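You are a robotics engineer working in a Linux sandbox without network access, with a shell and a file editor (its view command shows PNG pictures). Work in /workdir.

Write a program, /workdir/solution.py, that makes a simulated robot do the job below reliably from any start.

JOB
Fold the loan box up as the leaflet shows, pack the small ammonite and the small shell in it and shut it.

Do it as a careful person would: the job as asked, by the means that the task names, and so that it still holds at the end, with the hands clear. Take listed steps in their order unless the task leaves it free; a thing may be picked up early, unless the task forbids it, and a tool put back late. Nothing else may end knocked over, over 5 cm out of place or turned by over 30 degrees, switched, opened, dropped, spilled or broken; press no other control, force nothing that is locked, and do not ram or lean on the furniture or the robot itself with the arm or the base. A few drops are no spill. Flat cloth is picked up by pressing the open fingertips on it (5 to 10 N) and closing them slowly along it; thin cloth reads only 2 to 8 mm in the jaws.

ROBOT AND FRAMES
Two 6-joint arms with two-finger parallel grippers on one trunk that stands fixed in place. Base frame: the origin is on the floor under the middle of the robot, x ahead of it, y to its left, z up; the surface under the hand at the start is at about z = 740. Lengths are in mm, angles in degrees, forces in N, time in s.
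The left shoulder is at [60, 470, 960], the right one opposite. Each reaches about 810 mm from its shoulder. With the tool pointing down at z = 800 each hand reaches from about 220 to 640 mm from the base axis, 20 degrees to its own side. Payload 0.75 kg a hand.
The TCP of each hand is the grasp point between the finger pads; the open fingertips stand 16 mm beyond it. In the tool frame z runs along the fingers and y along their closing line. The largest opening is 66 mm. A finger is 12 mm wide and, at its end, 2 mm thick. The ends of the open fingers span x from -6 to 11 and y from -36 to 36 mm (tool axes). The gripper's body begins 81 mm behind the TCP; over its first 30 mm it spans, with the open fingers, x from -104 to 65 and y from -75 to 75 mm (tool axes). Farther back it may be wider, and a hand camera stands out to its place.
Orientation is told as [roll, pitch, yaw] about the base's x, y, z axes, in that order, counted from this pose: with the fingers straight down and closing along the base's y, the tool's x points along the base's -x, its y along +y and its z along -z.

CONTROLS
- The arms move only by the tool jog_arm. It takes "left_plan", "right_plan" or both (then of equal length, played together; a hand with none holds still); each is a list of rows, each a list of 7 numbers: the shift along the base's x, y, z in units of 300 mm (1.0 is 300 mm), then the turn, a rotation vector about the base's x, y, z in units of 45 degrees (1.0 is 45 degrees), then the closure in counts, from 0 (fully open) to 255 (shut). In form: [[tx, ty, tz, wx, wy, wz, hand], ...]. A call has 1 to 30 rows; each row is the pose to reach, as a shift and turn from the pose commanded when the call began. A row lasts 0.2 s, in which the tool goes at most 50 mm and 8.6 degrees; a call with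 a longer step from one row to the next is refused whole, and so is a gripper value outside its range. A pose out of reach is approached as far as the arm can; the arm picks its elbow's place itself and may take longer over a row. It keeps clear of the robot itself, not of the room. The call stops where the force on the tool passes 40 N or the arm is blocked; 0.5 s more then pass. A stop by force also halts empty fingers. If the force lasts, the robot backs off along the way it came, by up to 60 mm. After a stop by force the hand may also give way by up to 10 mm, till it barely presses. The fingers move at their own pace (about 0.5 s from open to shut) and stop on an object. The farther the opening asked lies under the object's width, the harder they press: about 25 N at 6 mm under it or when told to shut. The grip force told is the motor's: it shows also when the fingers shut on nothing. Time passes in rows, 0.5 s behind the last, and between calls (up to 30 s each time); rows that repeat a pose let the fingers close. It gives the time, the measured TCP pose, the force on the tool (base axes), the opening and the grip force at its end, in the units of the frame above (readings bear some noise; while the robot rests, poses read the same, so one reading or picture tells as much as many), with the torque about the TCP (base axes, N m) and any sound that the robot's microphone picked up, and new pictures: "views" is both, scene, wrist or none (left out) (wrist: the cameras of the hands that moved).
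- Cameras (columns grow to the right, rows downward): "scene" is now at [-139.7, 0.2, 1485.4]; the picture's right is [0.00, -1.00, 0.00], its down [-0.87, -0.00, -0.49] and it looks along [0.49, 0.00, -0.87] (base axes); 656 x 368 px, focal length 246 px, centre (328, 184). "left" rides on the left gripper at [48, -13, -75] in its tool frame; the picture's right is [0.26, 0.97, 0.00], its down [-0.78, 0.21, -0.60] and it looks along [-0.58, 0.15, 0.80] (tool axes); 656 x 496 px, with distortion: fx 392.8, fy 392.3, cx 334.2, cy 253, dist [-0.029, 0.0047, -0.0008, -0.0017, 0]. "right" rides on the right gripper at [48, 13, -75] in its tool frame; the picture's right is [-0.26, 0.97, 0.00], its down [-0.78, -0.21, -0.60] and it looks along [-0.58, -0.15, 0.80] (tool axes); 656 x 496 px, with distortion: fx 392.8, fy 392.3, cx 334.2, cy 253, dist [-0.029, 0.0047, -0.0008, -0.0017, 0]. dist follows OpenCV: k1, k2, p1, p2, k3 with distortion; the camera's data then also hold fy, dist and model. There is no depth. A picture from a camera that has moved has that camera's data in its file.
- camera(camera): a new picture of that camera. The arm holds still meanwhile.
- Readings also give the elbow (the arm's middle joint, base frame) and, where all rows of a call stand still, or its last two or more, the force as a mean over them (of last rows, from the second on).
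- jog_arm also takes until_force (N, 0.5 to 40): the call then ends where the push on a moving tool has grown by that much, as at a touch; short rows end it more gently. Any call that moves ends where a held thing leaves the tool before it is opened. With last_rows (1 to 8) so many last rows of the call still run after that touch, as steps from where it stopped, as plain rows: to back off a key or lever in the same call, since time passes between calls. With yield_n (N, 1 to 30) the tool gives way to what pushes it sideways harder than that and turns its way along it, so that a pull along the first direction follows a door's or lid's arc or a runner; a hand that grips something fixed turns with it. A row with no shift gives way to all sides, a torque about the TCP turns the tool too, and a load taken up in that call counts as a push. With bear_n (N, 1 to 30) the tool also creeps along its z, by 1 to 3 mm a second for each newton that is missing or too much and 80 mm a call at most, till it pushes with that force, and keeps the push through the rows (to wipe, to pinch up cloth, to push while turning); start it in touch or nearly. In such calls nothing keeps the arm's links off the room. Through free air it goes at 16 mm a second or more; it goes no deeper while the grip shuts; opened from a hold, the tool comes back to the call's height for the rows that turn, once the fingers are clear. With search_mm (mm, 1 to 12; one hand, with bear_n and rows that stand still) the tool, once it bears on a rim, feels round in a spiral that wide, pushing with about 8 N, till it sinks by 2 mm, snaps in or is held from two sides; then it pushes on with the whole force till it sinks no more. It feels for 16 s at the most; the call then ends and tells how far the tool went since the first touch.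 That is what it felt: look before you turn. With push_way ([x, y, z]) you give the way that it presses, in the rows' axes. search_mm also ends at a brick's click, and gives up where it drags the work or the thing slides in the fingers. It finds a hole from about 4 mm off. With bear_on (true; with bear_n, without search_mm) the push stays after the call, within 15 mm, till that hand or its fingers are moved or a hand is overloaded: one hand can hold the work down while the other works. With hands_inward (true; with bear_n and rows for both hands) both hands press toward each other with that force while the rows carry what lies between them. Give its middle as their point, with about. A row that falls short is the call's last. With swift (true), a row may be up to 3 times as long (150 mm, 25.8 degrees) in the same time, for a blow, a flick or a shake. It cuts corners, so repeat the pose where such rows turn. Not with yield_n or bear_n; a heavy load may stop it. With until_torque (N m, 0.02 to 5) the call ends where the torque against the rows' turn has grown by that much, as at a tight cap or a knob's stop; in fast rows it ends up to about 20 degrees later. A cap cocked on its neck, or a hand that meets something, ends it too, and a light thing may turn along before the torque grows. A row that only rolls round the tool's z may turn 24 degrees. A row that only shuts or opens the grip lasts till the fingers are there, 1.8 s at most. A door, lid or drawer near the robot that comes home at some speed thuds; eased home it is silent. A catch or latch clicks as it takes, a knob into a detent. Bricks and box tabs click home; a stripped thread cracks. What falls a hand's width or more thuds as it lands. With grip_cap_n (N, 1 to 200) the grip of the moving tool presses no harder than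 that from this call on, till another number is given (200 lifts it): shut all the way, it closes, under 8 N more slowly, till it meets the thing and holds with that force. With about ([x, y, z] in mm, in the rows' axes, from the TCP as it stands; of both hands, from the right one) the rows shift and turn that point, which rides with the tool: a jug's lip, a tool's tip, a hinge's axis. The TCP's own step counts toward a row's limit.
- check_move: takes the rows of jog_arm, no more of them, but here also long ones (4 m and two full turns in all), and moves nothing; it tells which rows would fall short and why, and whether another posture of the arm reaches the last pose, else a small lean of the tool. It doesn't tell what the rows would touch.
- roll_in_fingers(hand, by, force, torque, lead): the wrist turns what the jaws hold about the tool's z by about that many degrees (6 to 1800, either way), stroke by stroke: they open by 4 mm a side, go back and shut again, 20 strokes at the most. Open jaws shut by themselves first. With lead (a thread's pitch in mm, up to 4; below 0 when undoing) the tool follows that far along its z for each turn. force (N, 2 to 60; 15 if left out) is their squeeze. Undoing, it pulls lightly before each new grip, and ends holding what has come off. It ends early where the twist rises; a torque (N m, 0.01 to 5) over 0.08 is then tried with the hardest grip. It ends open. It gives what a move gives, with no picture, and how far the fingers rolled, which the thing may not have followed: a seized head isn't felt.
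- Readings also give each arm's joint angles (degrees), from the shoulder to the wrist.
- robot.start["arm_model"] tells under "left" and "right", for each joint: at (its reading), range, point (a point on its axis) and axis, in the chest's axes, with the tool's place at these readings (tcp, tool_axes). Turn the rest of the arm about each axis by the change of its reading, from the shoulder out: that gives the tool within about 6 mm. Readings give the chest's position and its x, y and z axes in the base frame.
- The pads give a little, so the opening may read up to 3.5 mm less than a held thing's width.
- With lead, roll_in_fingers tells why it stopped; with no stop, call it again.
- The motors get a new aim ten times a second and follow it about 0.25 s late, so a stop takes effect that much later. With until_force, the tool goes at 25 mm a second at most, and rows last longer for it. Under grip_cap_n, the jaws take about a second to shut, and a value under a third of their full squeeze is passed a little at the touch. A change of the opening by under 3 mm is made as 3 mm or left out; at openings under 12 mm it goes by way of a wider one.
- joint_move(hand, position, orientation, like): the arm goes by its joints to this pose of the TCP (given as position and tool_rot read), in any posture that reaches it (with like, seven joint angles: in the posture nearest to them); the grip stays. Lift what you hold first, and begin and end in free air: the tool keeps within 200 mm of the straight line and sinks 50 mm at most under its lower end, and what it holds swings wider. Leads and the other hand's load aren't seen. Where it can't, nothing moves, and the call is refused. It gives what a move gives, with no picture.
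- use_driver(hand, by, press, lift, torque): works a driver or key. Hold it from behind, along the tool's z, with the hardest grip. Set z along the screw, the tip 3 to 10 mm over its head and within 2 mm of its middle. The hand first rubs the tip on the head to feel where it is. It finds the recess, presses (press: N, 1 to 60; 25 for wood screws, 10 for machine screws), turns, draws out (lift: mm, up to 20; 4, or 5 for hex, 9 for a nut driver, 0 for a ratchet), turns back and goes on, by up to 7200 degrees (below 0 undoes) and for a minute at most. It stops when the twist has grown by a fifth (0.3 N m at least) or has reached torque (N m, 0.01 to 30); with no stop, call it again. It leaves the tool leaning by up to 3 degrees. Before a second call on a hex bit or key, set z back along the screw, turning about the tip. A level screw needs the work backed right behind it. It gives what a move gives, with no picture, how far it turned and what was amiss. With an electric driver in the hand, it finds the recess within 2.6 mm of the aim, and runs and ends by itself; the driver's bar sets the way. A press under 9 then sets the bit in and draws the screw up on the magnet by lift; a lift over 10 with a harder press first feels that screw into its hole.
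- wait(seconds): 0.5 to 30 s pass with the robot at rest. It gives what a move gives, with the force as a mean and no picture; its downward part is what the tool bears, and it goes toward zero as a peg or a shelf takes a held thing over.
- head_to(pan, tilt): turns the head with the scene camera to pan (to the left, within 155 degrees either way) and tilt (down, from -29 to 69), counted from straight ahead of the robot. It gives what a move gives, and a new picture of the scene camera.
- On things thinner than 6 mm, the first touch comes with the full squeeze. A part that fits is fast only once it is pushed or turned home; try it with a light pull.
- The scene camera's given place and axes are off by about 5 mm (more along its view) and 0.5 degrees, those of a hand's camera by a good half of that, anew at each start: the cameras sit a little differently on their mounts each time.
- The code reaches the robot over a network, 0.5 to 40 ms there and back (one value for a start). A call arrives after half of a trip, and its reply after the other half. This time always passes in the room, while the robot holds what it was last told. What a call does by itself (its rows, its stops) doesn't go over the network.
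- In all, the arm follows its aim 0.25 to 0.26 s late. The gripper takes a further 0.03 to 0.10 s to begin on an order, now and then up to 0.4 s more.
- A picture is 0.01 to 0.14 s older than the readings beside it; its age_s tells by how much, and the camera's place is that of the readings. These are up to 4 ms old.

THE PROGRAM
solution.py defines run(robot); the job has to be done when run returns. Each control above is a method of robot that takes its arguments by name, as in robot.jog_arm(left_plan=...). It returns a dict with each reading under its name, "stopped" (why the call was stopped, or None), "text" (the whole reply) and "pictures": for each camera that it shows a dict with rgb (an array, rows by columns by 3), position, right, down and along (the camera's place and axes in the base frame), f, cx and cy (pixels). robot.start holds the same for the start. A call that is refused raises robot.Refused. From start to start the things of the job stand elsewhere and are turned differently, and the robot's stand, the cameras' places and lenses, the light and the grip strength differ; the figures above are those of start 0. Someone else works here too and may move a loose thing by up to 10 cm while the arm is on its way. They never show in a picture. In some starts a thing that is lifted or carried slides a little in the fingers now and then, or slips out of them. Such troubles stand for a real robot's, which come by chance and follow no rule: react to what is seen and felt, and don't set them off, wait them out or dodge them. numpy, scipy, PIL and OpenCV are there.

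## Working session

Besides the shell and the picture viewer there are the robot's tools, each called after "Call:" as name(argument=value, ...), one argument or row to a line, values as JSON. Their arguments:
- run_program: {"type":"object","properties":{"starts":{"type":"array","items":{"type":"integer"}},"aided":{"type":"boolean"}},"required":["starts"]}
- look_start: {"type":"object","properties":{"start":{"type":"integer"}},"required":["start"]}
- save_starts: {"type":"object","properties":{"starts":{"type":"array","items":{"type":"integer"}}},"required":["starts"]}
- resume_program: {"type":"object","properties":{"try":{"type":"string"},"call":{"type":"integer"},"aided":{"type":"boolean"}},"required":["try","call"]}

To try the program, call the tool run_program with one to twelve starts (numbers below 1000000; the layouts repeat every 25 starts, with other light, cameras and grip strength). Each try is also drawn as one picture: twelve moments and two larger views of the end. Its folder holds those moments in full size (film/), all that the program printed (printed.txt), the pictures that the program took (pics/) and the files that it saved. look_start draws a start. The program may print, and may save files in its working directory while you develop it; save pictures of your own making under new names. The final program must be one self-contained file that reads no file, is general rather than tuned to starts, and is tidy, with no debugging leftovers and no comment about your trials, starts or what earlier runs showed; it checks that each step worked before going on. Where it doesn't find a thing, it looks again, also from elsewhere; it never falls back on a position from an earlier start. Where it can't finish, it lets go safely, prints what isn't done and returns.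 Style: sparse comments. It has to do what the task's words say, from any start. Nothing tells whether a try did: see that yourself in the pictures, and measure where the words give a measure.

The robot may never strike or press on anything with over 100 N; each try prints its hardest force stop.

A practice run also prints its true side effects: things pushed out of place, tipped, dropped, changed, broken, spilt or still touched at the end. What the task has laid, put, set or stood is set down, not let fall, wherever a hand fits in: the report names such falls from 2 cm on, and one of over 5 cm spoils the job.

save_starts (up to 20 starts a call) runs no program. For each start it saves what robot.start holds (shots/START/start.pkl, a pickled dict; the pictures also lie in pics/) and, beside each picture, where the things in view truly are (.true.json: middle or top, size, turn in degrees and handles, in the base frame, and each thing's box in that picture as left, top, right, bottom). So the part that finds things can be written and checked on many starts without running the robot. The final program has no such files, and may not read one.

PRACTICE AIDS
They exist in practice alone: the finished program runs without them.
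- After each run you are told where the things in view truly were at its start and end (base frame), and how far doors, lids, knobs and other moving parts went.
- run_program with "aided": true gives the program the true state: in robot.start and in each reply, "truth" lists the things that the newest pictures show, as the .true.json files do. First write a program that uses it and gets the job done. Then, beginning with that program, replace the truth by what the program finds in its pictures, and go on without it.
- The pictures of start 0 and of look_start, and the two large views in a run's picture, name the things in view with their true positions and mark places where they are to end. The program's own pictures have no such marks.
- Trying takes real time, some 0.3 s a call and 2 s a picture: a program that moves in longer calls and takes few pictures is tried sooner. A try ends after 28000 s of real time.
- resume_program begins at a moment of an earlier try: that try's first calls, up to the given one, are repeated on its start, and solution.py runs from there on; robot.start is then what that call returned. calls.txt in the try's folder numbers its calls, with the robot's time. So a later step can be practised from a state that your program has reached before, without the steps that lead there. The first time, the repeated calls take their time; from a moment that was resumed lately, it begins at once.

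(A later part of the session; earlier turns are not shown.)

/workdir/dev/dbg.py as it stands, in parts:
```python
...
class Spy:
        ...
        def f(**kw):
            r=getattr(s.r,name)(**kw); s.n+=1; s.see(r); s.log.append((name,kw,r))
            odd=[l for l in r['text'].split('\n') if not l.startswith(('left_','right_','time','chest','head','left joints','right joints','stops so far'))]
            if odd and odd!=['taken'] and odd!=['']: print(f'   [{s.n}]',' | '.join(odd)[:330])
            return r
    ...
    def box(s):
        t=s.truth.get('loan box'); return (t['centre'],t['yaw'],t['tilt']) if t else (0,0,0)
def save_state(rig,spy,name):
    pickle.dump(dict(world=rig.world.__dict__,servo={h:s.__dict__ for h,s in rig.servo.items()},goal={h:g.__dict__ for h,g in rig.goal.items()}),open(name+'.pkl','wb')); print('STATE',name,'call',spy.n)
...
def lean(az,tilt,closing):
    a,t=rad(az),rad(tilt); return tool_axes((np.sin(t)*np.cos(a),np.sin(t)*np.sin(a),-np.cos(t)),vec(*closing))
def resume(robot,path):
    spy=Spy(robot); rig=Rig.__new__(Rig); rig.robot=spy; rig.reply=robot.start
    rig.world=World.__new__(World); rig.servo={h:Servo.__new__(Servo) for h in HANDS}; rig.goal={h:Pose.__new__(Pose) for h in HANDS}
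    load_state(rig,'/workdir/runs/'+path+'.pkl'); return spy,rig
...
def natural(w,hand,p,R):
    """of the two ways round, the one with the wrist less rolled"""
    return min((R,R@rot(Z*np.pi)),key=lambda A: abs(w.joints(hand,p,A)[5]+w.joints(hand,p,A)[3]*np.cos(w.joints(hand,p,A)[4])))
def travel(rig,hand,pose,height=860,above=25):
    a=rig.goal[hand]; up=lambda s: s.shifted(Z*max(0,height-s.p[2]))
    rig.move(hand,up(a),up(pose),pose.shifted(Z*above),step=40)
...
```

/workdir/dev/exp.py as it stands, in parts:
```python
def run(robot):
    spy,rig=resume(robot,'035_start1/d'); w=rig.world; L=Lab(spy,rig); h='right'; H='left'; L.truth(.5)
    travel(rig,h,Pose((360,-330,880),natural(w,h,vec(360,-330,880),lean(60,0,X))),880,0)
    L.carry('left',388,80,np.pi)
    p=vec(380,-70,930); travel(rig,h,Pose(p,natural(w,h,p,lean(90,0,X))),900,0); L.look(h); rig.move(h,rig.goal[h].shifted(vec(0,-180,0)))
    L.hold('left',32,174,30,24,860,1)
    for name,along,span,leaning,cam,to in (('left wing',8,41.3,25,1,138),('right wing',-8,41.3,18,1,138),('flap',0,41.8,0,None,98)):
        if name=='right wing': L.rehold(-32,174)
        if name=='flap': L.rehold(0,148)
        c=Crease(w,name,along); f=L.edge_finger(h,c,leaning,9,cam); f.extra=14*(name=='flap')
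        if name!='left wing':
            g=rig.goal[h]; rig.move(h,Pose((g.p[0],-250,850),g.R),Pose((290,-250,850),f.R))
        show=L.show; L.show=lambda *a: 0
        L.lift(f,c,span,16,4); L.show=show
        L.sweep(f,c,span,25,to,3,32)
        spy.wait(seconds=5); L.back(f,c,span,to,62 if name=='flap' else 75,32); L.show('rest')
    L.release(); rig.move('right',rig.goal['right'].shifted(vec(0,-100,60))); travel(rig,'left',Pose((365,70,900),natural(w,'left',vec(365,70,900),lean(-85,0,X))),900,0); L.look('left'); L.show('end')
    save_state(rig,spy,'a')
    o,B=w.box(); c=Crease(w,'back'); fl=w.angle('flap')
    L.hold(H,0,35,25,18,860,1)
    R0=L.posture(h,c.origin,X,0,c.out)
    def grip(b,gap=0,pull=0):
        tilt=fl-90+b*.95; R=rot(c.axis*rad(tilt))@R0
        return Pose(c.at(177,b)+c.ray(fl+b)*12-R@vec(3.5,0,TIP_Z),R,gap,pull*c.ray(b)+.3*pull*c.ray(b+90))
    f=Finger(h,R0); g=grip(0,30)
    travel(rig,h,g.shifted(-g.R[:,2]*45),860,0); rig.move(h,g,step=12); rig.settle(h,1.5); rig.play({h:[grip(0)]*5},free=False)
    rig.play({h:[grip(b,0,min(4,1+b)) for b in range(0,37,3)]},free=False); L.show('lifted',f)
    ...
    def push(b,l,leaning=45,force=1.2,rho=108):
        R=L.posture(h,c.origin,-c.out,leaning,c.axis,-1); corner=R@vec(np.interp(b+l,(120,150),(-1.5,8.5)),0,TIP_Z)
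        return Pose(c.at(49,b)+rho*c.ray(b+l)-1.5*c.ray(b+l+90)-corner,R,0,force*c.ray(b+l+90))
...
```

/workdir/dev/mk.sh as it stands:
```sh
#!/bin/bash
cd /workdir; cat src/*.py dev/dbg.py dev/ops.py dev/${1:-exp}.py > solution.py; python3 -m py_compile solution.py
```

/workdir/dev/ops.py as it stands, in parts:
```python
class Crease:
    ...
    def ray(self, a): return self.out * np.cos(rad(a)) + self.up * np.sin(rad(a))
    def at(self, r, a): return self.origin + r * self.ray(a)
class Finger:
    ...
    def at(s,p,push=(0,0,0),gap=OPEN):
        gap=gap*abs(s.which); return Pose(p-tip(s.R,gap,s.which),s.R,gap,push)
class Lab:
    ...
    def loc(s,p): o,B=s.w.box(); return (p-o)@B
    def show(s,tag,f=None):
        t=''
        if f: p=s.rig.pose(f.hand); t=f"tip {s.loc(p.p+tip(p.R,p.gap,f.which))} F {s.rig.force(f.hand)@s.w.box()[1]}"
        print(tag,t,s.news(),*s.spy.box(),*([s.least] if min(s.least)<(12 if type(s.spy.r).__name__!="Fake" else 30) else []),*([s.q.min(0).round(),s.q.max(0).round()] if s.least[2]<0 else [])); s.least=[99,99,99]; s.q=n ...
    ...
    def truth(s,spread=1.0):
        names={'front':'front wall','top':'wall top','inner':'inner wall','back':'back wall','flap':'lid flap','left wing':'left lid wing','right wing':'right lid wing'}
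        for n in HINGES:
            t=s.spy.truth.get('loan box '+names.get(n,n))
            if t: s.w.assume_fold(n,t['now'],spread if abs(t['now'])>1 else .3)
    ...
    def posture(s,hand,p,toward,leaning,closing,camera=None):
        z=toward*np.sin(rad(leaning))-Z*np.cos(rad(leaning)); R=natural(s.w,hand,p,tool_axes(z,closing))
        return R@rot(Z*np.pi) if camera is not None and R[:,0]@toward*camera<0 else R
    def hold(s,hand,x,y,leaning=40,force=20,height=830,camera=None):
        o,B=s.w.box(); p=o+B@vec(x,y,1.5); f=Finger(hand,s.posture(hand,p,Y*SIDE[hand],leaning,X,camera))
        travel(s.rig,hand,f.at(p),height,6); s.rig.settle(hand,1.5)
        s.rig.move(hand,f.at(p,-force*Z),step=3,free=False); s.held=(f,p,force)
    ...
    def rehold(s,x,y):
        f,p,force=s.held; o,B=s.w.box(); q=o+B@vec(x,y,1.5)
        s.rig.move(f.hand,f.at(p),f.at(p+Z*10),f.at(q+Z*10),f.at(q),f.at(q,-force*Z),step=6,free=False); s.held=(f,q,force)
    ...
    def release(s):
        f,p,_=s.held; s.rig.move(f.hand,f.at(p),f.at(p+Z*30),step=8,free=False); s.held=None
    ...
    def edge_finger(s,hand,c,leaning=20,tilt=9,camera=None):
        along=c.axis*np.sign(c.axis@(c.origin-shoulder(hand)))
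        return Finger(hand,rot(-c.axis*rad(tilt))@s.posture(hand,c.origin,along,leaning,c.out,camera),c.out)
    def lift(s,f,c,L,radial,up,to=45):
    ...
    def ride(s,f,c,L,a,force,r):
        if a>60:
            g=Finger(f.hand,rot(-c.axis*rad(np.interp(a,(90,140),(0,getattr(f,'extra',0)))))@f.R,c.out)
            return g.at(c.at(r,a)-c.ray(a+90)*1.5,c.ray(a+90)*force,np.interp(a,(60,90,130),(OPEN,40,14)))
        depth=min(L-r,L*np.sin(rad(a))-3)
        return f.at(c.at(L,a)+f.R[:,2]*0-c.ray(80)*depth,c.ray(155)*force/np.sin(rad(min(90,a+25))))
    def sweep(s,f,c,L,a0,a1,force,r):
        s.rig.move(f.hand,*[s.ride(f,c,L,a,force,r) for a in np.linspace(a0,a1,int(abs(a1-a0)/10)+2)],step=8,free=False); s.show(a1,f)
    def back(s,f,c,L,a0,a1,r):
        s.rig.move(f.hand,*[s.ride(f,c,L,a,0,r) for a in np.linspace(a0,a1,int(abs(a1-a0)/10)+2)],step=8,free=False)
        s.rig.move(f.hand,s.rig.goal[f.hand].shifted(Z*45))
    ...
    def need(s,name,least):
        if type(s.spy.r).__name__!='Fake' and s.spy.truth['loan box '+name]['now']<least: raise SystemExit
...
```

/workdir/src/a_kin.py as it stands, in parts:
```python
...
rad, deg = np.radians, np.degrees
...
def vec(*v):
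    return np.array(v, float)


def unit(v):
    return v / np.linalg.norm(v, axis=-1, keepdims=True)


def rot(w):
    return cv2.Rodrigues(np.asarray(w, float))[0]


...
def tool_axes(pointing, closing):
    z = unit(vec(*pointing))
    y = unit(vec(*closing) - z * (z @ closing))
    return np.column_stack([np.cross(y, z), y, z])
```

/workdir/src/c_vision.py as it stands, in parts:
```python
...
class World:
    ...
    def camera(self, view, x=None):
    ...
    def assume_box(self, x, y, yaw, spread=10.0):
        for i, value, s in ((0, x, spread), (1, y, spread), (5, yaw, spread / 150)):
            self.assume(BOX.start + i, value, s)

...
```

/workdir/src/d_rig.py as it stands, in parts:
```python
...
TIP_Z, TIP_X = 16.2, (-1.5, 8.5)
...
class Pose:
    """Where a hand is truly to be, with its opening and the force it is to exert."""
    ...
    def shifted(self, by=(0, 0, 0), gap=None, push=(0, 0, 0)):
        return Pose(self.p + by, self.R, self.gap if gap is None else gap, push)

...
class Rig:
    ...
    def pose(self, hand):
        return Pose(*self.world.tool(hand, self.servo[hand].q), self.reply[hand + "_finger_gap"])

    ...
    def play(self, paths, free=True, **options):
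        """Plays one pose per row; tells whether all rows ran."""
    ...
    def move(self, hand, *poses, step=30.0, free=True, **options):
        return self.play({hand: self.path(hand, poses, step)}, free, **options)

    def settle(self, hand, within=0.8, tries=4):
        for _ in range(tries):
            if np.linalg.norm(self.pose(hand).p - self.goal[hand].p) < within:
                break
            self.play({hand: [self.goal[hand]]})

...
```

Call:
resume_program(
  try="035_start1",
  call=258,
  aided=true,
)

```text
start 1: the program ran to its end; ended at 746 s after 79 calls; force stops 0; side effects: loan box roll is still touched; loan box lid is still touched; picture: runs/042_start1/film.png
truly, at the start (base frame, mm): loan box middle [360.0, -92.0, 741.0], turned -170.0 degrees; small ammonite middle [420.0, 243.0, 751.0], turned -99.0 degrees; loan box inside top [360.0, -94.0, 743.0], turned -170.0 degrees; small shell middle [359.0, 117.0, 751.0], turned 174.0 degrees; loan box right side middle [255.0, -110.0, 741.0], turned to -0.0 degrees (shut 90.0, open 0.0); loan box back wall middle [376.0, -184.0, 741.0], turned to -0.0 degrees (shut 90.0, open 0.0); loan box front wall middle [343.0, 1.0, 741.0], turned to -0.0 degrees (shut 90.0, open 0.0); loan box right back ear middle [271.0, -202.0, 741.0], turned to 0.0 degrees (shut 90.0, open 0.0); loan box wall top middle [339.0, 28.0, 741.0], turned to -0.0 degrees (shut 90.0, open 0.0); loan box right front ear middle [239.0, -17.0, 741.0], turned to -0.0 degrees (shut 90.0, open 0.0); loan box left side middle [464.0, -73.0, 741.0], turned to -0.0 degrees (shut 90.0, open 0.0); loan box inner wall middle [334.0, 55.0, 741.0], turned to 0.0 degrees (shut 90.0, open 0.0);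 loan box left back ear middle [480.0, -165.0, 741.0], turned to 0.0 degrees (shut 90.0, open 0.0); loan box left front ear middle [448.0, 20.0, 741.0], turned to -0.0 degrees (shut 90.0, open 0.0); loan box lid middle [391.0, -271.0, 741.0], turned to 0.0 degrees (shut 90.0, open 0.0); loan box right lid wing middle [298.0, -291.0, 741.0], turned to 0.0 degrees (shut 90.0, open 0.0)
truly, at the end (base frame, mm): loan box middle [391.0, 80.0, 749.0], turned -180.0 degrees; small ammonite middle [430.0, 320.0, 751.0], turned -99.0 degrees; loan box inside top [391.0, 78.0, 750.0], turned -180.0 degrees; small shell middle [332.0, 300.0, 751.0], turned 176.0 degrees; loan box wall top middle [391.0, 149.0, 791.0], turned to 89.7 degrees (shut 90.0, open 0.0); loan box inner wall middle [391.0, 144.0, 767.0], turned to 89.4 degrees (shut 90.0, open 0.0); loan box lid flap middle [391.0, 131.0, 885.0], turned to 55.3 degrees (shut 90.0, open 0.0); loan box lid middle [391.0, 64.0, 847.0], turned to 41.5 degrees (shut 90.0, open 0.0); loan box left lid wing middle [472.0, 79.0, 836.0], turned to 76.9 degrees (shut 90.0, open 0.0); loan box right lid wing middle [296.0, 69.0, 846.0], turned to 12.5 degrees (shut 90.0, open 0.0); loan box right side middle [309.0, 82.0, 773.0], turned to 89.3 degrees (shut 90.0, open 0.0); loan box left side middle [473.0, 82.0, 773.0], turned to 89.2 degrees (shut 90.0, open 0.0); loan box back wall middle [391.0, 14.0, 780.0], turned to 90.6 degrees (shut 90.0, open 0.0); loan box right back ear middle [337.0, 17.0, 780.0], turned to 91.0 degrees (shut 90.0, open 0.0); loan box left back ear middle [446.0, 18.0, 780.0], turned to 91.1 degrees (shut 90.0, open 0.0); box leaflet middle [750.0, -147.0, 873.0], turned -88.0 degrees
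truly, parts that move: loan box right side turns from 90 (shut) to 0 (open) degrees: -0 at the start, -0 to 89.3 on the way, 89.3 at the end; loan box back wall turns from 90 (shut) to 0 (open) degrees: -0 at the start, -0.1 to 90.6 on the way, 90.6 at the end; loan box front wall turns from 90 (shut) to 0 (open) degrees: -0 at the start, -0 to 90.7 on the way, 90.7 at the end; loan box right back ear turns from 90 (shut) to 0 (open) degrees: 0 at the start, 0 to 91 on the way, 91 at the end; loan box wall top turns from 90 (shut) to 0 (open) degrees: -0 at the start, -0 to 90.4 on the way, 89.7 at the end; loan box right front ear turns from 90 (shut) to 0 (open) degrees: -0 at the start, -0 to 91 on the way, 91 at the end; loan box left side turns from 90 (shut) to 0 (open) degrees: -0 at the start, -0 to 89.3 on the way, 89.2 at the end; loan box inner wall turns from 90 (shut) to 0 (open) degrees: 0 at the start, 0 to 90.1 on the way, 89.4 at the end
carried  lback ear=88 rback ear=88 wall top=90 lside=89 rside=89 front wall=89 inner wall=89 rfront ear=90 lfront ear=90 [389.0, 83.0, 742.0] -180.0 0
look True 234 386 [389.4  80.3] 180.2 [389.0, 83.0, 742.0] -180.0 0
138 tip [-55.8 191.   25.7] F [-4.6 -1.4  1.4] llid wing=132 [390.0, 83.0, 742.0] -180.0 0 [17.9 89.9  6.9]
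rest  llid wing=77 [390.0, 83.0, 742.0] -180.0 0
138 tip [ 51.2 193.9  21.3] F [2.4 1.3 1.3] rlid wing=12 [390.0, 81.0, 742.0] -180.0 0 [-5.8 10.7 -3.6] [17. -0. 41. 10. 15. 92.] [ 55.  71. 138.  33.  62. 137.]
rest   [390.0, 81.0, 742.0] -180.0 0 [ 9.3 50.9  8.9]
98 tip [ -0.6 243.2  33.7] F [-2.7 -0.2 -2.4] lid flap=100 [390.0, 81.0, 742.0] -180.0 0 [10.6 67.4  0.4]
rest  lid flap=57 [390.0, 81.0, 742.0] -180.0 0
look True 239 322 [390.1  79.2] 180.1 [390.0, 81.0, 742.0] -180.0 0
end   [390.0, 81.0, 742.0] -180.0 0 [15.9 99.  10.9]
STATE a call 61
lifted tip [ -1.6 211.2 116.6] F [ 0.7 -1.5 -3.6] lid flap=51 back wall=30 lid=10 [390.0, 80.0, 741.0] -180.0 0
rest tip [ -0.8 258.3 108.2] F [ 0.5 -0.6 -2.1] back wall=11 lid=0 lid flap=55 [391.0, 80.0, 741.0] -180.0 0
top tip [  2.1 -71.2  47.8] F [ 2.7 -4.1 19.2] front wall=90 rfront ear=91 lfront ear=91 [391.0, 79.0, 741.0] -180.0 0
STATE b call 73
under  back wall=22 front wall=91 lid=5 [391.0, 79.0, 741.0] -180.0 0
(60, 5) tip [  1.6 149.4 137.8] F [1.9 2.2 0.8] back wall=57 lid=11 [391.0, 79.0, 742.0] -180.0 0
(90, 10) tip [ -0.1  58.  148.6] F [1.9 3.9 0.6] back wall=90 lid=12 [391.0, 79.0, 742.0] -180.0 0
(90, 30) tip [ -0.5  24.9 137. ] F [ 1.8  4.4 -0.6] front wall=90 lid=30 [391.0, 79.0, 742.0] -180.0 0
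(89, 50) tip [ -1.8  -9.  131.3] F [ 6.  10.8  9.9] back wall=91 front wall=91 lid=42 [391.0, 80.0, 748.0] -180.0 6
STATE c call 79
```

```bash
cd /workdir && cp dev/exp.py dev/exp_lid2.py && python3 - <<'E'
s=open('dev/exp.py').read()
a=s.index("    travel(rig,h,Pose((360"); b=s.index("    L.release()")
s=s[:a]+'''    rig.move(H,rig.goal[H].shifted(Y*60))
    L.hold('left',-32,174,30,24,860,1)
    for name,along,span,leaning,cam,to in (('right wing',-8,41.3,18,1,140),):
        c=Crease(w,name,along); f=L.edge_finger(h,c,leaning,9,cam); f.extra=0
        g=rig.goal[h]; rig.move(h,Pose((g.p[0],-250,850),g.R),Pose((290,-250,850),f.R))
        L.lift(f,c,span,16,4)
        L.sweep(f,c,span,25,90,3,32); L.sweep(f,c,span,90,to,3,32)
        spy.wait(seconds=5); L.back(f,c,span,to,75,32); L.show('rest')
'''+s[b:]
s=s.replace("'035_start1/d'","'042_start1/a'").replace("    o,B=w.box(); c=Crease(w,'back')","    L.need('right lid wing',60)\n    o,B=w.box(); c=Crease(w,'back')")
open('dev/exp.py','w').write(s)
E
dev/mk.sh && python3 dev/fake.py 2>&1 | tail -3
```

```text
(90, 30) tip [ -0.   23.5 136.2] F [ 0.2  0.2 -0.2]  [360.0, -92.0, 741.0] -170.0 0 [60.1 99.  26.5]
(89, 50) tip [ -0.   -8.  118.4] F [ 0.2  0.2 -0.2]  [360.0, -92.0, 741.0] -170.0 0 [36.1 99.  22.5]
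STATE c call 38
```

Call:
resume_program(
  try="042_start1",
  call=319,
  aided=true,
)

```text
start 1: the program ran to its end; ended at 804 s after 46 calls; force stops 0; side effects: loan box roll is still touched; loan box lid is still touched; picture: runs/043_start1/film.png
truly, at the start (base frame, mm): loan box middle [360.0, -92.0, 741.0], turned -170.0 degrees; small ammonite middle [420.0, 243.0, 751.0], turned -99.0 degrees; loan box inside top [360.0, -94.0, 743.0], turned -170.0 degrees; small shell middle [359.0, 117.0, 751.0], turned 174.0 degrees; loan box right side middle [255.0, -110.0, 741.0], turned to -0.0 degrees (shut 90.0, open 0.0); loan box back wall middle [376.0, -184.0, 741.0], turned to -0.0 degrees (shut 90.0, open 0.0); loan box front wall middle [343.0, 1.0, 741.0], turned to -0.0 degrees (shut 90.0, open 0.0); loan box right back ear middle [271.0, -202.0, 741.0], turned to 0.0 degrees (shut 90.0, open 0.0); loan box wall top middle [339.0, 28.0, 741.0], turned to -0.0 degrees (shut 90.0, open 0.0); loan box right front ear middle [239.0, -17.0, 741.0], turned to -0.0 degrees (shut 90.0, open 0.0); loan box left side middle [464.0, -73.0, 741.0], turned to -0.0 degrees (shut 90.0, open 0.0); loan box inner wall middle [334.0, 55.0, 741.0], turned to 0.0 degrees (shut 90.0, open 0.0); loan box left back ear middle [480.0, -165.0, 741.0], turned to 0.0 degrees (shut 90.0, open 0.0); loan box left front ear middle [448.0, 20.0, 741.0], turned to -0.0 degrees (shut 90.0, open 0.0); loan box lid middle [391.0, -271.0, 741.0], turned to 0.0 degrees (shut 90.0, open 0.0); loan box right lid wing middle [298.0, -291.0, 741.0], turned to 0.0 degrees (shut 90.0, open 0.0)
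truly, at the end (base frame, mm): loan box middle [392.0, 78.0, 749.0], turned -180.0 degrees; small ammonite middle [430.0, 320.0, 751.0], turned -99.0 degrees; loan box inside top [392.0, 77.0, 751.0], turned -180.0 degrees; small shell middle [332.0, 300.0, 751.0], turned 176.0 degrees; loan box wall top middle [392.0, 148.0, 791.0], turned to 89.8 degrees (shut 90.0, open 0.0); loan box inner wall middle [392.0, 142.0, 767.0], turned to 89.4 degrees (shut 90.0, open 0.0); loan box lid middle [392.0, 64.0, 848.0], turned to 41.5 degrees (shut 90.0, open 0.0); loan box lid flap middle [392.0, 131.0, 886.0], turned to 55.0 degrees (shut 90.0, open 0.0); loan box right lid wing middle [313.0, 78.0, 836.0], turned to 82.9 degrees (shut 90.0, open 0.0); loan box left lid wing middle [473.0, 78.0, 836.0], turned to 76.9 degrees (shut 90.0, open 0.0); loan box right side middle [310.0, 81.0, 774.0], turned to 89.3 degrees (shut 90.0, open 0.0); loan box left side middle [474.0, 82.0, 774.0], turned to 89.2 degrees (shut 90.0, open 0.0); loan box back wall middle [392.0, 13.0, 781.0], turned to 90.6 degrees (shut 90.0, open 0.0); loan box right back ear middle [338.0, 16.0, 781.0], turned to 90.6 degrees (shut 90.0, open 0.0); loan box left back ear middle [447.0, 16.0, 781.0], turned to 90.7 degrees (shut 90.0, open 0.0); box leaflet middle [750.0, -147.0, 873.0], turned -88.0 degrees
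truly, parts that move: loan box right side turns from 90 (shut) to 0 (open) degrees: -0 at the start, -0 to 89.3 on the way, 89.3 at the end; loan box back wall turns from 90 (shut) to 0 (open) degrees: -0 at the start, -0.1 to 90.6 on the way, 90.6 at the end; loan box front wall turns from 90 (shut) to 0 (open) degrees: -0 at the start, -0 to 90.6 on the way, 90.6 at the end; loan box right back ear turns from 90 (shut) to 0 (open) degrees: 0 at the start, 0 to 90.6 on the way, 90.6 at the end; loan box wall top turns from 90 (shut) to 0 (open) degrees: -0 at the start, -0 to 90.4 on the way, 89.8 at the end; loan box right front ear turns from 90 (shut) to 0 (open) degrees: -0 at the start, -0 to 90.3 on the way, 90.2 at the end; loan box left side turns from 90 (shut) to 0 (open) degrees: -0 at the start, -0 to 89.3 on the way, 89.2 at the end; loan box inner wall turns from 90 (shut) to 0 (open) degrees: 0 at the start, 0 to 90.1 on the way, 89.4 at the end
in tip [115.8 186.6  -0.4] F [3.4 1.8 4.8] wall top=90 rside=89 rback ear=88 inner wall=89 lid flap=57 rfront ear=90 front wall=89 lback ear=88 lside=89 lfront ear=90 llid wing=77 rlid wing=12 [390.0, 81.0, 742.0] -180.0 0 [24.6 15.  -3.9] [ 28.  -0.  37.   2.  16. -42.] [ 54.  71. 138.  26.  74. 137.]
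arc tip [ 92.7 194.5  25.4] F [ 4.2 -2.1 -3.6] rlid wing=65 [390.0, 81.0, 742.0] -180.0 0 [22.2 21.3 -4.1] [ 49.  25.  43.  12.  15. 129.] [ 53.  71. 117.  25.  55. 131.]
beside tip [130.2 189.8   4.6] F [-0.7 -1.5  1. ] rlid wing=31 [390.0, 81.0, 742.0] -180.0 0 [22.2 11.2 -4. ] [ 50.  23.  43.  12.  16. 130.] [ 54.  71. 119.  24.  54. 133.]
90 tip [ 81.6 188.9  31.1] F [ 3.4 -1.4 -3.7] rlid wing=83 [390.0, 81.0, 742.0] -180.0 0 [14.7 17.   2.8]
140 tip [ 52.3 188.8  21.9] F [4.1 0.2 2.3] rlid wing=140 [390.0, 81.0, 742.0] -180.0 0 [ 8.9 53.1  8.7]
rest  rlid wing=82 [390.0, 81.0, 742.0] -180.0 0 [ 8.9 51.3  8.8]
look True 221 321 [390.4  77.5] 180.1 [390.0, 80.0, 742.0] -180.0 0
end   [390.0, 80.0, 742.0] -180.0 0 [21.7 80.9 -0.1] [ 38.   1.  32.   2.  32. -38.] [ 51.  67. 125.  26.  77. 138.]
STATE a call 28
lifted tip [ -0.9 210.9 116.1] F [ 2.  -0.5 -4.1] lid flap=51 back wall=30 lid=10 [391.0, 79.0, 741.0] -180.0 0
rest tip [ -1.2 257.4 109.6] F [-1.3 -0.6 -1.3] lid flap=55 back wall=11 lid=0 [391.0, 78.0, 741.0] -180.0 0
top tip [  2.5 -70.4  48.7] F [ 0.9 -1.9 18.3] front wall=90 [392.0, 78.0, 741.0] -180.0 0
STATE b call 40
under  back wall=22 lid=5 [392.0, 78.0, 742.0] -180.0 0
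(60, 5) tip [  0.4 148.6 136.5] F [2.1 1.9 0.4] lfront ear=91 back wall=56 lid=11 [392.0, 78.0, 742.0] -180.0 1
(90, 10) tip [  0.4  58.4 149.5] F [2.6 3.1 0.8] lfront ear=90 back wall=90 [392.0, 78.0, 742.0] -180.0 0
(90, 30) tip [  0.2  23.8 136.6] F [2.3 3.5 0.8] lid=30 [392.0, 78.0, 742.0] -180.0 1
(89, 50) tip [ -0.3  -9.5 131. ] F [ 7.1 10.2  8.7] front wall=91 back wall=91 lid=42 rlid wing=83 [392.0, 78.0, 749.0] -180.0 6
STATE c call 46
```

```bash
cd /workdir && python3 - <<'E'
s=open('dev/exp.py').read()
a=s.index("    rig.move(H,rig.goal[H].shifted(Y*60))"); b=s.index("    L.release()")
s=s[:a]+'''    rig.move(H,rig.goal[H].shifted(Y*60))
    L.hold('left',32,174,30,24,860,1)
    for name,along,span,leaning,cam,to in (('left wing',8,41.3,25,1,157),('right wing',-8,41.3,18,1,152)):
        c=Crease(w,name,along); f=L.edge_finger(h,c,leaning,9,cam); f.extra=0
        if name=='right wing': L.rehold(-32,174)
        g=rig.goal[h]; rig.move(h,Pose((g.p[0],-250,870),g.R),Pose((290,-250,870),f.R))
        travel(rig,h,L.ride(f,c,span,65,0,32).shifted(c.out*6),870,0)
        L.sweep(f,c,span,70,to,3,32)
        spy.wait(seconds=5); L.back(f,c,span,to,75,32); L.show('rest')
'''+s[b:]
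s=s.replace("'042_start1/a'","'043_start1/a'")
s+='''    if spy.truth['loan box']['tilt']>2: return
    R=L.posture(H,o,B[:,1],38,B[:,0],1); g=Finger(H,R)
    def fence(y,z): return Pose(o+B@vec(0,y,z)-R@vec(8.5,0,TIP_Z),R,0)
    rig.move(H,rig.goal[H].shifted(),fence(-75,66),fence(-105,66),step=6,free=False); L.show('off',g)
    rig.move(h,push(90,57,42,rho=100),push(90,66,40,rho=100),step=6,free=False); L.show(66,f)
    save_state(rig,spy,'e')
    rig.move(H,fence(-95,72),fence(-75,64),fence(-57,59),step=4,free=False); L.show('fence',g)
    for l in (70,73,77):
        rig.move(h,push(89,l,40,2.5,rho=100),step=4,free=False); L.show(l,f)
    rig.move(H,fence(-75,68),fence(-130,110),step=10,free=False); L.show('away',g)
    rig.move(h,push(90,90,40,3,rho=100),step=4,free=False); L.show(90,f)
    rig.move(h,push(90,90,40,8,rho=100),step=3,free=False); L.show('press',f); spy.wait(seconds=8); save_state(rig,spy,'f')
    rig.move(h,push(90,90,40,0,rho=100),push(90,90,40,0,rho=100).shifted(Z*60),step=5,free=False); L.show('off')
    rig.move(h,rig.goal[h].shifted(vec(0,-150,50))); rig.move(H,Pose((375,200,900),natural(w,'left',vec(365,130,900),lean(-85,0,X)))); spy.camera(camera='left'); L.show('end')
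    spy.wait(seconds=30); spy.camera(camera='left'); L.show('later')
'''
open('dev/exp.py','w').write(s)
E
dev/mk.sh && python3 dev/fake.py 2>&1 | tail -3
```

```text
off   [360.0, -92.0, 741.0] -170.0 0 [85.7 99.  11.2]
end   [360.0, -92.0, 741.0] -170.0 0 [99.  99.  21.8]
later   [360.0, -92.0, 741.0] -170.0 0
```

Call:
resume_program(
  try="043_start1",
  call=347,
  aided=true,
)

```text
start 1: the program ran to its end; ended at 940 s after 69 calls; force stops 1, the hardest at 46 N; side effects: none; picture: runs/044_start1/film.png
truly, at the start (base frame, mm): loan box middle [360.0, -92.0, 741.0], turned -170.0 degrees; small ammonite middle [420.0, 243.0, 751.0], turned -99.0 degrees; loan box inside top [360.0, -94.0, 743.0], turned -170.0 degrees; small shell middle [359.0, 117.0, 751.0], turned 174.0 degrees; loan box right side middle [255.0, -110.0, 741.0], turned to -0.0 degrees (shut 90.0, open 0.0); loan box back wall middle [376.0, -184.0, 741.0], turned to -0.0 degrees (shut 90.0, open 0.0); loan box front wall middle [343.0, 1.0, 741.0], turned to -0.0 degrees (shut 90.0, open 0.0); loan box right back ear middle [271.0, -202.0, 741.0], turned to 0.0 degrees (shut 90.0, open 0.0); loan box wall top middle [339.0, 28.0, 741.0], turned to -0.0 degrees (shut 90.0, open 0.0); loan box right front ear middle [239.0, -17.0, 741.0], turned to -0.0 degrees (shut 90.0, open 0.0); loan box left side middle [464.0, -73.0, 741.0], turned to -0.0 degrees (shut 90.0, open 0.0); loan box inner wall middle [334.0, 55.0, 741.0], turned to 0.0 degrees (shut 90.0, open 0.0); loan box left back ear middle [480.0, -165.0, 741.0], turned to 0.0 degrees (shut 90.0, open 0.0); loan box left front ear middle [448.0, 20.0, 741.0], turned to -0.0 degrees (shut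 90.0, open 0.0); loan box lid middle [391.0, -271.0, 741.0], turned to 0.0 degrees (shut 90.0, open 0.0); loan box right lid wing middle [298.0, -291.0, 741.0], turned to 0.0 degrees (shut 90.0, open 0.0)
truly, at the end (base frame, mm): loan box middle [402.0, 100.0, 742.0], turned -179.0 degrees; small ammonite middle [430.0, 320.0, 751.0], turned -99.0 degrees; loan box inside top [402.0, 98.0, 743.0], turned -179.0 degrees; small shell middle [332.0, 300.0, 751.0], turned 176.0 degrees; loan box lid flap middle [403.0, 43.0, 921.0], turned to 18.2 degrees (shut 90.0, open 0.0); loan box lid middle [403.0, 16.0, 842.0], turned to 52.8 degrees (shut 90.0, open 0.0); loan box right lid wing middle [326.0, 33.0, 840.0], turned to 89.4 degrees (shut 90.0, open 0.0); loan box wall top middle [401.0, 166.0, 791.0], turned to 89.8 degrees (shut 90.0, open 0.0); loan box left lid wing middle [479.0, 36.0, 840.0], turned to 93.6 degrees (shut 90.0, open 0.0); loan box front wall middle [400.0, 169.0, 766.0], turned to 89.4 degrees (shut 90.0, open 0.0); loan box inner wall middle [401.0, 162.0, 766.0], turned to 89.4 degrees (shut 90.0, open 0.0); loan box back wall middle [403.0, 16.0, 761.0], turned to 51.5 degrees (shut 90.0, open 0.0); loan box right back ear middle [349.0, 32.0, 766.0], turned to 88.2 degrees (shut 90.0, open 0.0); loan box left back ear middle [457.0, 34.0, 766.0], turned to 88.2 degrees (shut 90.0, open 0.0); loan box right side middle [320.0, 98.0, 766.0], turned to 89.3 degrees (shut 90.0, open 0.0); loan box left side middle [484.0, 102.0, 766.0], turned to 89.2 degrees (shut 90.0, open 0.0)
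truly, parts that move: loan box right side turns from 90 (shut) to 0 (open) degrees: -0 at the start, -0 to 89.3 on the way, 89.3 at the end; loan box back wall turns from 90 (shut) to 0 (open) degrees: -0 at the start, -0.1 to 90.5 on the way, 51.5 at the end; loan box front wall turns from 90 (shut) to 0 (open) degrees: -0 at the start, -0 to 89.4 on the way, 89.4 at the end; loan box right back ear turns from 90 (shut) to 0 (open) degrees: 0 at the start, 0 to 90.1 on the way, 88.2 at the end; loan box wall top turns from 90 (shut) to 0 (open) degrees: -0 at the start, -0 to 89.8 on the way, 89.8 at the end; loan box right front ear turns from 90 (shut) to 0 (open) degrees: -0 at the start, -0 to -0 on the way, -0 at the end; loan box left side turns from 90 (shut) to 0 (open) degrees: -0 at the start, -0 to 89.3 on the way, 89.2 at the end; loan box inner wall turns from 90 (shut) to 0 (open) degrees: 0 at the start, 0 to 89.4 on the way, 89.4 at the end
 77.0, 742.0] -180.0 0 [-5.8 44.6 -4.5] [17. -4. 39. 10. 22. 94.] [ 56.  72. 137.  33.  65. 134.]
rest  rlid wing=90 [391.0, 77.0, 742.0] -180.0 0 [ 5.7 51.6  8.3]
look True 162 293 [385.2  86. ] 180.5 [386.0, 89.0, 742.0] -180.0 0
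end   [386.0, 89.0, 742.0] -180.0 0 [21.7 81.2 -0.7] [ 38.   1.  30.   2.  31. -38.] [ 51.  68. 125.  26.  77. 138.]
STATE a call 26
   [33] stopped in row 2 (left hand): the force on the tool passed its limit at 46 N (the readings are from after the stop); the commanded pose is now the measured one
lifted tip [ -1.6 213.3 115.5] F [ 0.9  0.3 -3. ] lid flap=49 rlid wing=89 back wall=32 lid=11 [398.0, 80.0, 742.0] -180.0 0
rest tip [ -0.7 257.2 107.5] F [-1.5  0.2 -1.8] lid flap=52 back wall=12 lid=0 [397.0, 83.0, 741.0] -179.0 0
top tip [  2.6 -71.8  46. ] F [ 1.  -2.2 15.5]  [397.0, 83.0, 741.0] -179.0 0
STATE b call 46
under  lid flap=53 back wall=23 lid=5 [397.0, 83.0, 742.0] -179.0 0
(60, 5) tip [  0.1 148.4 135.3] F [ 1.4  2.1 -0.4] back wall=59 lid=10 [397.0, 83.0, 742.0] -179.0 0
(90, 10) tip [ -2.9  57.9 146.9] F [2.3 3.  1.4] rback ear=90 lback ear=90 back wall=90 lid=13 [397.0, 83.0, 742.0] -179.0 0
(90, 30) tip [ -3.6  24.8 134. ] F [ 1.9  5.8 -0.1] lid=32 [397.0, 83.0, 742.0] -179.0 0
(89, 50) tip [ -5.   -6.8 116.3] F [2.7 3.9 0.3] lid=51 [397.0, 83.0, 742.0] -179.0 0
STATE c call 52
off tip [  -1.9 -112.7   61.2] F [-3.   1.2 -1.2]  [397.0, 85.0, 741.0] -179.0 0
66 tip [ -2.8 -21.9  90.4] F [2.8 4.5 1.5] lid=67 [396.0, 85.0, 741.0] -179.0 0
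STATE e call 54
fence tip [ -2.4 -74.4  47.6] F [ 2.1 -4.9 -0.8] lid flap=70 [398.0, 85.0, 741.0] -180.0 0
70 tip [ -6.1 -22.8  90.8] F [2.6 6.6 6.8] lid flap=72 [400.0, 86.0, 741.0] -179.0 0
73 tip [ -8.1 -25.7  89.7] F [ 4.9 10.   8.5] lid flap=71 lid=68 [402.0, 88.0, 741.0] -178.0 0
77 tip [-10.  -27.7  87.5] F [ 4.5 12.  11.8] lid flap=69 lid=69 [404.0, 89.0, 741.0] -178.0 0
away tip [  -2.7 -137.8  104.7] F [-1.9  0.8 -0.7] lid flap=26 back wall=89 lid=77 [402.0, 90.0, 741.0] -177.0 0
90 tip [ -4.4 -33.8  55. ] F [2.9 3.8 7.7] lid flap=16 back wall=90 lid=87 [403.0, 92.0, 741.0] -177.0 0 [85.7 99.   9.6]
press tip [ -5.1 -34.2  53.3] F [ 1.1  3.2 12.2] lid flap=2 lid=88 [403.0, 93.0, 741.0] -177.0 0 [85.7 99.   8.8]
STATE f call 62
off  rback ear=89 lid flap=18 lback ear=89 back wall=84 lid=66 [402.0, 100.0, 742.0] -179.0 0 [85.7 99.  10.1]
end  rback ear=88 lback ear=88 back wall=52 lid=53 front wall=89 [402.0, 100.0, 742.0] -179.0 0
later   [402.0, 100.0, 742.0] -179.0 0
```

```bash
cd /workdir && head -8 runs/044_start1/printed.txt | cut -c1-260
```

```text
157 tip [-48.6 190.4  13.1] F [-1.   0.6  3.1] wall top=90 rside=89 rback ear=88 inner wall=89 lid flap=57 lback ear=88 lside=89 rlid wing=82 llid wing=159 [391.0, 79.0, 742.0] -180.0 0 [13.1 65.1  6.2]
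rest  llid wing=94 [391.0, 79.0, 742.0] -180.0 0
   [15] left hand out of reach, approached as far as the arm can: row 19 (row 19: joint 2 at its end (1 is at the shoulder); short by 11.0 mm and 1.0 degrees)
152 tip [ 49.2 189.4  16.7] F [3.  1.3 2.8] rlid wing=151 [391.0, 77.0, 742.0] -180.0 0 [-5.8 44.6 -4.5] [17. -4. 39. 10. 22. 94.] [ 56.  72. 137.  33.  65. 134.]
rest  rlid wing=90 [391.0, 77.0, 742.0] -180.0 0 [ 5.7 51.6  8.3]
look True 162 293 [385.2  86. ] 180.5 [386.0, 89.0, 742.0] -180.0 0
end   [386.0, 89.0, 742.0] -180.0 0 [21.7 81.2 -0.7] [ 38.   1.  30.   2.  31. -38.] [ 51.  68. 125.  26.  77. 138.]
STATE a call 26
```

```bash
cd /workdir && cp dev/exp.py dev/exp_lid3.py && cat > dev/exp.py <<'E'
def run(robot):
    spy,rig=resume(robot,'044_start1/e'); w=rig.world; L=Lab(spy,rig); h='right'; H='left'
    w.assume_box(396,83,rad(-179),1); o,B=w.box(); c=Crease(w,'back')
    def push(b,l,leaning=45,force=1.2,rho=100):
        R=L.posture(h,c.origin,-c.out,leaning,c.axis,-1); corner=R@vec(np.interp(b+l,(120,150),(-1.5,8.5)),0,TIP_Z)
        return Pose(c.at(49,b)+rho*c.ray(b+l)-1.5*c.ray(b+l+90)-corner,R,0,force*c.ray(b+l+90))
    f=Finger(h,rig.goal[h].R)
    R=L.posture(H,o,B[:,1],38,B[:,0],1); g=Finger(H,R)
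    def fence(y,z,force=0): return Pose(o+B@vec(0,y,z)-R@vec(8.5,0,TIP_Z),R,0,force*B[:,1])
    rig.move(H,fence(-105,84),step=6); rig.settle(H); L.show('before',g)
    rig.move(H,fence(-82,82),fence(-68,74,2),fence(-55,68,2.5),step=4,free=False); L.show('fence',g)
    for l in (70,75):
        rig.move(h,push(90,l,40,2.5),step=4,free=False); L.show(l,f)
    rig.move(H,fence(-75,72),fence(-130,110),step=10,free=False); L.show('away',g)
    rig.move(h,push(90,90,40,3),step=4,free=False); L.show(90,f)
    rig.move(h,push(90,90,40,8),step=3,free=False); L.show('press',f); spy.wait(seconds=8); save_state(rig,spy,'f')
    rig.move(h,push(90,90,40,0),push(90,90,40,0).shifted(Z*60),step=5,free=False); L.show('off')
    rig.move(h,rig.goal[h].shifted(vec(0,-150,50))); rig.move(H,Pose((375,200,900),natural(w,'left',vec(365,130,900),lean(-85,0,X)))); spy.camera(camera='left'); L.show('end')
    spy.wait(seconds=30); spy.camera(camera='left'); L.show('later')
E
dev/mk.sh && python3 dev/fake.py 2>&1 | tail -3
```

```text
off   [360.0, -92.0, 741.0] -170.0 0 [85.7 99.   8.9]
end   [360.0, -92.0, 741.0] -170.0 0 [99.  99.  19.7]
later   [360.0, -92.0, 741.0] -170.0 0
```

Call:
resume_program(
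  try="044_start1",
  call=401,
  aided=true,
)

```text
start 1: the program ran to its end; ended at 942 s after 16 calls; force stops 1, the hardest at 46 N; side effects: loan box flap is still touched; picture: runs/045_start1/film.png
truly, at the start (base frame, mm): loan box middle [360.0, -92.0, 741.0], turned -170.0 degrees; small ammonite middle [420.0, 243.0, 751.0], turned -99.0 degrees; loan box inside top [360.0, -94.0, 743.0], turned -170.0 degrees; small shell middle [359.0, 117.0, 751.0], turned 174.0 degrees; loan box right side middle [255.0, -110.0, 741.0], turned to -0.0 degrees (shut 90.0, open 0.0); loan box back wall middle [376.0, -184.0, 741.0], turned to -0.0 degrees (shut 90.0, open 0.0); loan box front wall middle [343.0, 1.0, 741.0], turned to -0.0 degrees (shut 90.0, open 0.0); loan box right back ear middle [271.0, -202.0, 741.0], turned to 0.0 degrees (shut 90.0, open 0.0); loan box wall top middle [339.0, 28.0, 741.0], turned to -0.0 degrees (shut 90.0, open 0.0); loan box right front ear middle [239.0, -17.0, 741.0], turned to -0.0 degrees (shut 90.0, open 0.0); loan box left side middle [464.0, -73.0, 741.0], turned to -0.0 degrees (shut 90.0, open 0.0); loan box inner wall middle [334.0, 55.0, 741.0], turned to 0.0 degrees (shut 90.0, open 0.0); loan box left back ear middle [480.0, -165.0, 741.0], turned to 0.0 degrees (shut 90.0, open 0.0); loan box left front ear middle [448.0, 20.0, 741.0], turned to -0.0 degrees (shut 90.0, open 0.0); loan box lid middle [391.0, -271.0, 741.0], turned to 0.0 degrees (shut 90.0, open 0.0); loan box right lid wing middle [298.0, -291.0, 741.0], turned to 0.0 degrees (shut 90.0, open 0.0)
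truly, at the end (base frame, mm): loan box middle [400.0, 15.0, 742.0], turned -179.0 degrees; small ammonite middle [430.0, 320.0, 751.0], turned -99.0 degrees; loan box inside top [400.0, 13.0, 743.0], turned -179.0 degrees; small shell middle [332.0, 300.0, 751.0], turned 176.0 degrees; loan box lid flap middle [400.0, -17.0, 914.0], turned to 18.9 degrees (shut 90.0, open 0.0); loan box lid middle [401.0, -56.0, 841.0], turned to 57.4 degrees (shut 90.0, open 0.0); loan box right lid wing middle [324.0, -39.0, 836.0], turned to 89.4 degrees (shut 90.0, open 0.0); loan box left lid wing middle [477.0, -37.0, 836.0], turned to 93.5 degrees (shut 90.0, open 0.0); loan box back wall middle [401.0, -68.0, 762.0], turned to 56.2 degrees (shut 90.0, open 0.0); loan box right back ear middle [347.0, -53.0, 766.0], turned to 87.8 degrees (shut 90.0, open 0.0); loan box left back ear middle [455.0, -51.0, 766.0], turned to 87.8 degrees (shut 90.0, open 0.0); loan box wall top middle [399.0, 81.0, 791.0], turned to 89.8 degrees (shut 90.0, open 0.0); loan box right side middle [318.0, 14.0, 766.0], turned to 89.2 degrees (shut 90.0, open 0.0); loan box front wall middle [399.0, 84.0, 766.0], turned to 89.4 degrees (shut 90.0, open 0.0); loan box left side middle [482.0, 16.0, 766.0], turned to 89.2 degrees (shut 90.0, open 0.0); loan box inner wall middle [399.0, 77.0, 766.0], turned to 89.4 degrees (shut 90.0, open 0.0)
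truly, parts that move: loan box right side turns from 90 (shut) to 0 (open) degrees: -0 at the start, -0 to 89.3 on the way, 89.2 at the end; loan box back wall turns from 90 (shut) to 0 (open) degrees: -0 at the start, -0.1 to 90.5 on the way, 56.2 at the end; loan box front wall turns from 90 (shut) to 0 (open) degrees: -0 at the start, -0 to 89.4 on the way, 89.4 at the end; loan box right back ear turns from 90 (shut) to 0 (open) degrees: 0 at the start, 0 to 90.1 on the way, 87.8 at the end; loan box wall top turns from 90 (shut) to 0 (open) degrees: -0 at the start, -0 to 89.8 on the way, 89.8 at the end; loan box right front ear turns from 90 (shut) to 0 (open) degrees: -0 at the start, -0 to -0 on the way, -0 at the end; loan box left side turns from 90 (shut) to 0 (open) degrees: -0 at the start, -0 to 89.3 on the way, 89.2 at the end; loan box inner wall turns from 90 (shut) to 0 (open) degrees: 0 at the start, 0 to 89.4 on the way, 89.4 at the end
before tip [   0.6 -112.8   77.3] F [ 2.4 -0.2  0.7] lid=67 lid flap=53 wall top=90 inner wall=89 rlid wing=89 llid wing=94 rside=89 back wall=90 lside=89 rback ear=90 lback ear=90 [396.0, 85.0, 741.0] -179.0 0
fence tip [  0.  -61.7  63. ] F [ 1.2 -2.   1.4] lid=72 lid flap=68 [396.0, 68.0, 741.0] 180.0 0
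70 tip [  1.4 -26.1  80.6] F [4.3 3.3 1.8] lid=75 lid flap=58 [396.0, 67.0, 741.0] 180.0 0
75 tip [ -0.5 -28.6  71.9] F [3.4 3.2 1.2] lid=79 [397.0, 68.0, 741.0] 180.0 0 [23.4 99.  11.7]
away tip [  -3.1 -137.8  105.6] F [-2.6  0.8 -1.6]  [397.0, 68.0, 741.0] 180.0 0
90 tip [ -5.1 -35.6  56.7] F [3.  5.8 6.9] lid=87 lid flap=24 [400.0, 73.0, 742.0] 179.0 0 [85.7 99.   8.4]
press tip [ -5.  -34.9  53.6] F [1.  1.4 9.8] lid=89 lid flap=2 [400.0, 73.0, 741.0] 179.0 0 [85.7 99.   7.6]
STATE f call 9
off  lid=69 lid flap=18 back wall=84 rback ear=89 lback ear=89 [400.0, 77.0, 742.0] 179.0 0 [85.7 99.   8.9]
end  lid=57 lid flap=19 back wall=56 rback ear=88 lback ear=88 front wall=89 [400.0, 15.0, 742.0] -179.0 0
later   [400.0, 15.0, 742.0] -179.0 0
```

```bash
cd /workdir && cat > dev/exp.py <<'E'
def run(robot):
    spy,rig=resume(robot,'044_start1/e'); w=rig.world; L=Lab(spy,rig); h='right'; H='left'
    w.assume_box(396,83,rad(-179),1); o,B=w.box(); c=Crease(w,'back')
    f=Finger(h,rig.goal[h].R)
    def corner(l,flap,sa=24,sb=22,push=0*Z,lift=0,away=0):
        E=c.at(49,90)+128*c.ray(90+l); b=E-sb*c.ray(90+l)-(1.5+lift)*c.ray(180+l); a=E+sa*c.ray(90+l+flap)-(1.5+away)*c.ray(180+l+flap)
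        u=unit(b-a); z=np.cross(u,c.axis); z*=-np.sign(z[2]); R=natural(w,H,E,tool_axes(z,u))
        if (R[:,0]@X)<0: R=R@rot(Z*np.pi)
        return Pose((a+b)/2-R@vec(3.5,0,TIP_Z),R,np.linalg.norm(b-a),push)
    def tips():
        p=rig.pose(H); return [L.loc(p.p+p.R@vec(3.5,s*p.gap/2,TIP_Z))[1:] for s in (1,-1)]
    rig.move(H,rig.goal[H].shifted(vec(0,40,20)),step=10)
    s=corner(66,53,lift=25,away=25); s.gap=60
    travel(rig,H,s,900,0); L.show('over')
    rig.move(H,corner(66,53,lift=3,away=8),step=8); rig.settle(H); rig.move(H,corner(67,53,away=3,push=-1.2*Z),free=False); print(tips(),end=' '); L.show('took')
    R=rig.goal[h].R; stop=lambda y,z,force=0: Pose(o+B@vec(0,y,z)-R@vec(8.5,0,TIP_Z),R,0,-force*B[:,1])
    rig.move(h,rig.goal[h].shifted(vec(0,-30,30)),stop(95,80),stop(85,32),stop(73,32),step=15); rig.settle(h); L.show('behind',f)
    save_state(rig,spy,'a')
    for fl in (65,78,90,103):
        F=np.interp(fl,(55,95),(0,3.5)); rig.play({H:[corner(67,fl-6,push=F*c.ray(247+fl)-1.5*Z),corner(67,fl,push=F*c.ray(247+fl)-1.5*Z)],h:[stop(70.6,32,F)]},free=False); print(tips(),end=' '); L.show(fl,f)
    for l,fl in ((70,103),(73,101),(76,98)):
        rig.play({H:[corner(l,fl,push=3*c.ray(180+l+fl)-2.5*Z)]*2},free=False); print(tips(),end=' '); L.show(l,f)
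    rig.play({H:[corner(76,fl,push=-2.5*Z) for fl in (90,75,60,45,30,20,10)],h:[stop(70.6,32,0)]},free=False); L.show('let',f)
    def press(l,force): 
        s=corner(76,14,push=-force*Z); E=lambda l: c.at(49,90)+106*c.ray(90+l)
        return Pose(s.p+E(l)-E(76)-B[:,1]*10,s.R,s.gap+20,s.push)
    rig.move(H,press(76,2),press(83,3),press(90,4),step=5,free=False); L.show(90)
    rig.move(H,press(90,10),free=False); L.show('press'); spy.wait(seconds=5)
    rig.move(H,press(90,0),press(90,0).shifted(Z*30),step=5,free=False); L.show('off')
    rig.move(h,stop(110,45),stop(160,120)); rig.move(H,Pose((375,200,900),natural(w,'left',vec(365,130,900),lean(-85,0,X)))); spy.camera(camera='left'); L.show('end')
    spy.wait(seconds=30); spy.camera(camera='left'); L.show('later')
E
dev/mk.sh && python3 dev/fake.py 2>&1 | tail -30
```

```text
over   [360.0, -92.0, 741.0] -170.0 0 [-17.9  99.   28.4]
[array([-27.9,  91.8]), array([-71.8,  90.9])] took   [360.0, -92.0, 741.0] -170.0 0 [-21.3  99.   33.1]
behind tip [-0. 73. 32.] F [ 0.2  0.2 -0.2]  [360.0, -92.0, 741.0] -170.0 0 [-14.3  99.   18.3]
STATE a call 6
[array([-27.9,  91.8]), array([-67.6,  84.1])] 65 tip [ 0.  70.6 32. ] F [ 0.2  0.2 -0.2]  [360.0, -92.0, 741.0] -170.0 0 [24.1 99.  20.8]
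[array([-27.9,  91.8]), array([-63.7,  80.2])] 78 tip [ 0.  70.6 32. ] F [ 0.2  0.2 -0.2]  [360.0, -92.0, 741.0] -170.0 0 [38.7 99.  15.8]
[array([-27.9,  91.8]), array([-59.5,  77.5])] 90 tip [ 0.  70.6 32. ] F [ 0.2  0.2 -0.2]  [360.0, -92.0, 741.0] -170.0 0 [48.7 99.   5.2]
[array([-27.9,  91.8]), array([-54.4,  75.6])] 103 tip [ 0.  70.6 32. ] F [ 0.2  0.2 -0.2]  [360.0, -92.0, 741.0] -170.0 0 [58.8 99.  -8.9] [  34.   25.   83.   40.   35. -177.] [ 46.  45. 106.  57.  41. -87.]
[array([-30. ,  86.7]), array([-55.6,  69.1])] 70 tip [ 0.  70.6 32. ] F [ 0.2  0.2 -0.2]  [360.0, -92.0, 741.0] -170.0 0 [77.9 99.  -7. ] [ 33.  26. 108.  54.  39. 175.] [ 33.  26. 108.  54.  39. 175.]
[array([-31.8,  81.4]), array([-57.3,  62.7])] 73 tip [ 0.  70.6 32. ] F [ 0.2  0.2 -0.2]  [360.0, -92.0, 741.0] -170.0 0 [83.8 99.  -1.1] [ 32.  27. 109.  59.  39. 169.] [ 32.  27. 109.  59.  39. 169.]
[array([-33.4,  76.1]), array([-59.1,  56.3])] 76 tip [ 0.  70.6 32. ] F [ 0.2  0.2 -0.2]  [360.0, -92.0, 741.0] -170.0 0 [88.9 99.   3.6]
let tip [ 0.  70.6 32. ] F [ 0.2  0.2 -0.2]  [360.0, -92.0, 741.0] -170.0 0 [15.7 99.  -6.3] [  32.   27.   80.   -4.   35. -168.] [ 46.  45. 109.  57.  72. 174.]
90   [360.0, -92.0, 741.0] -170.0 0 [18.8 99.  30.8]
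press   [360.0, -92.0, 741.0] -170.0 0
off   [360.0, -92.0, 741.0] -170.0 0 [28.6 99.  31.2]
end   [360.0, -92.0, 741.0] -170.0 0 [49.2 99.  21. ]
later   [360.0, -92.0, 741.0] -170.0 0
```

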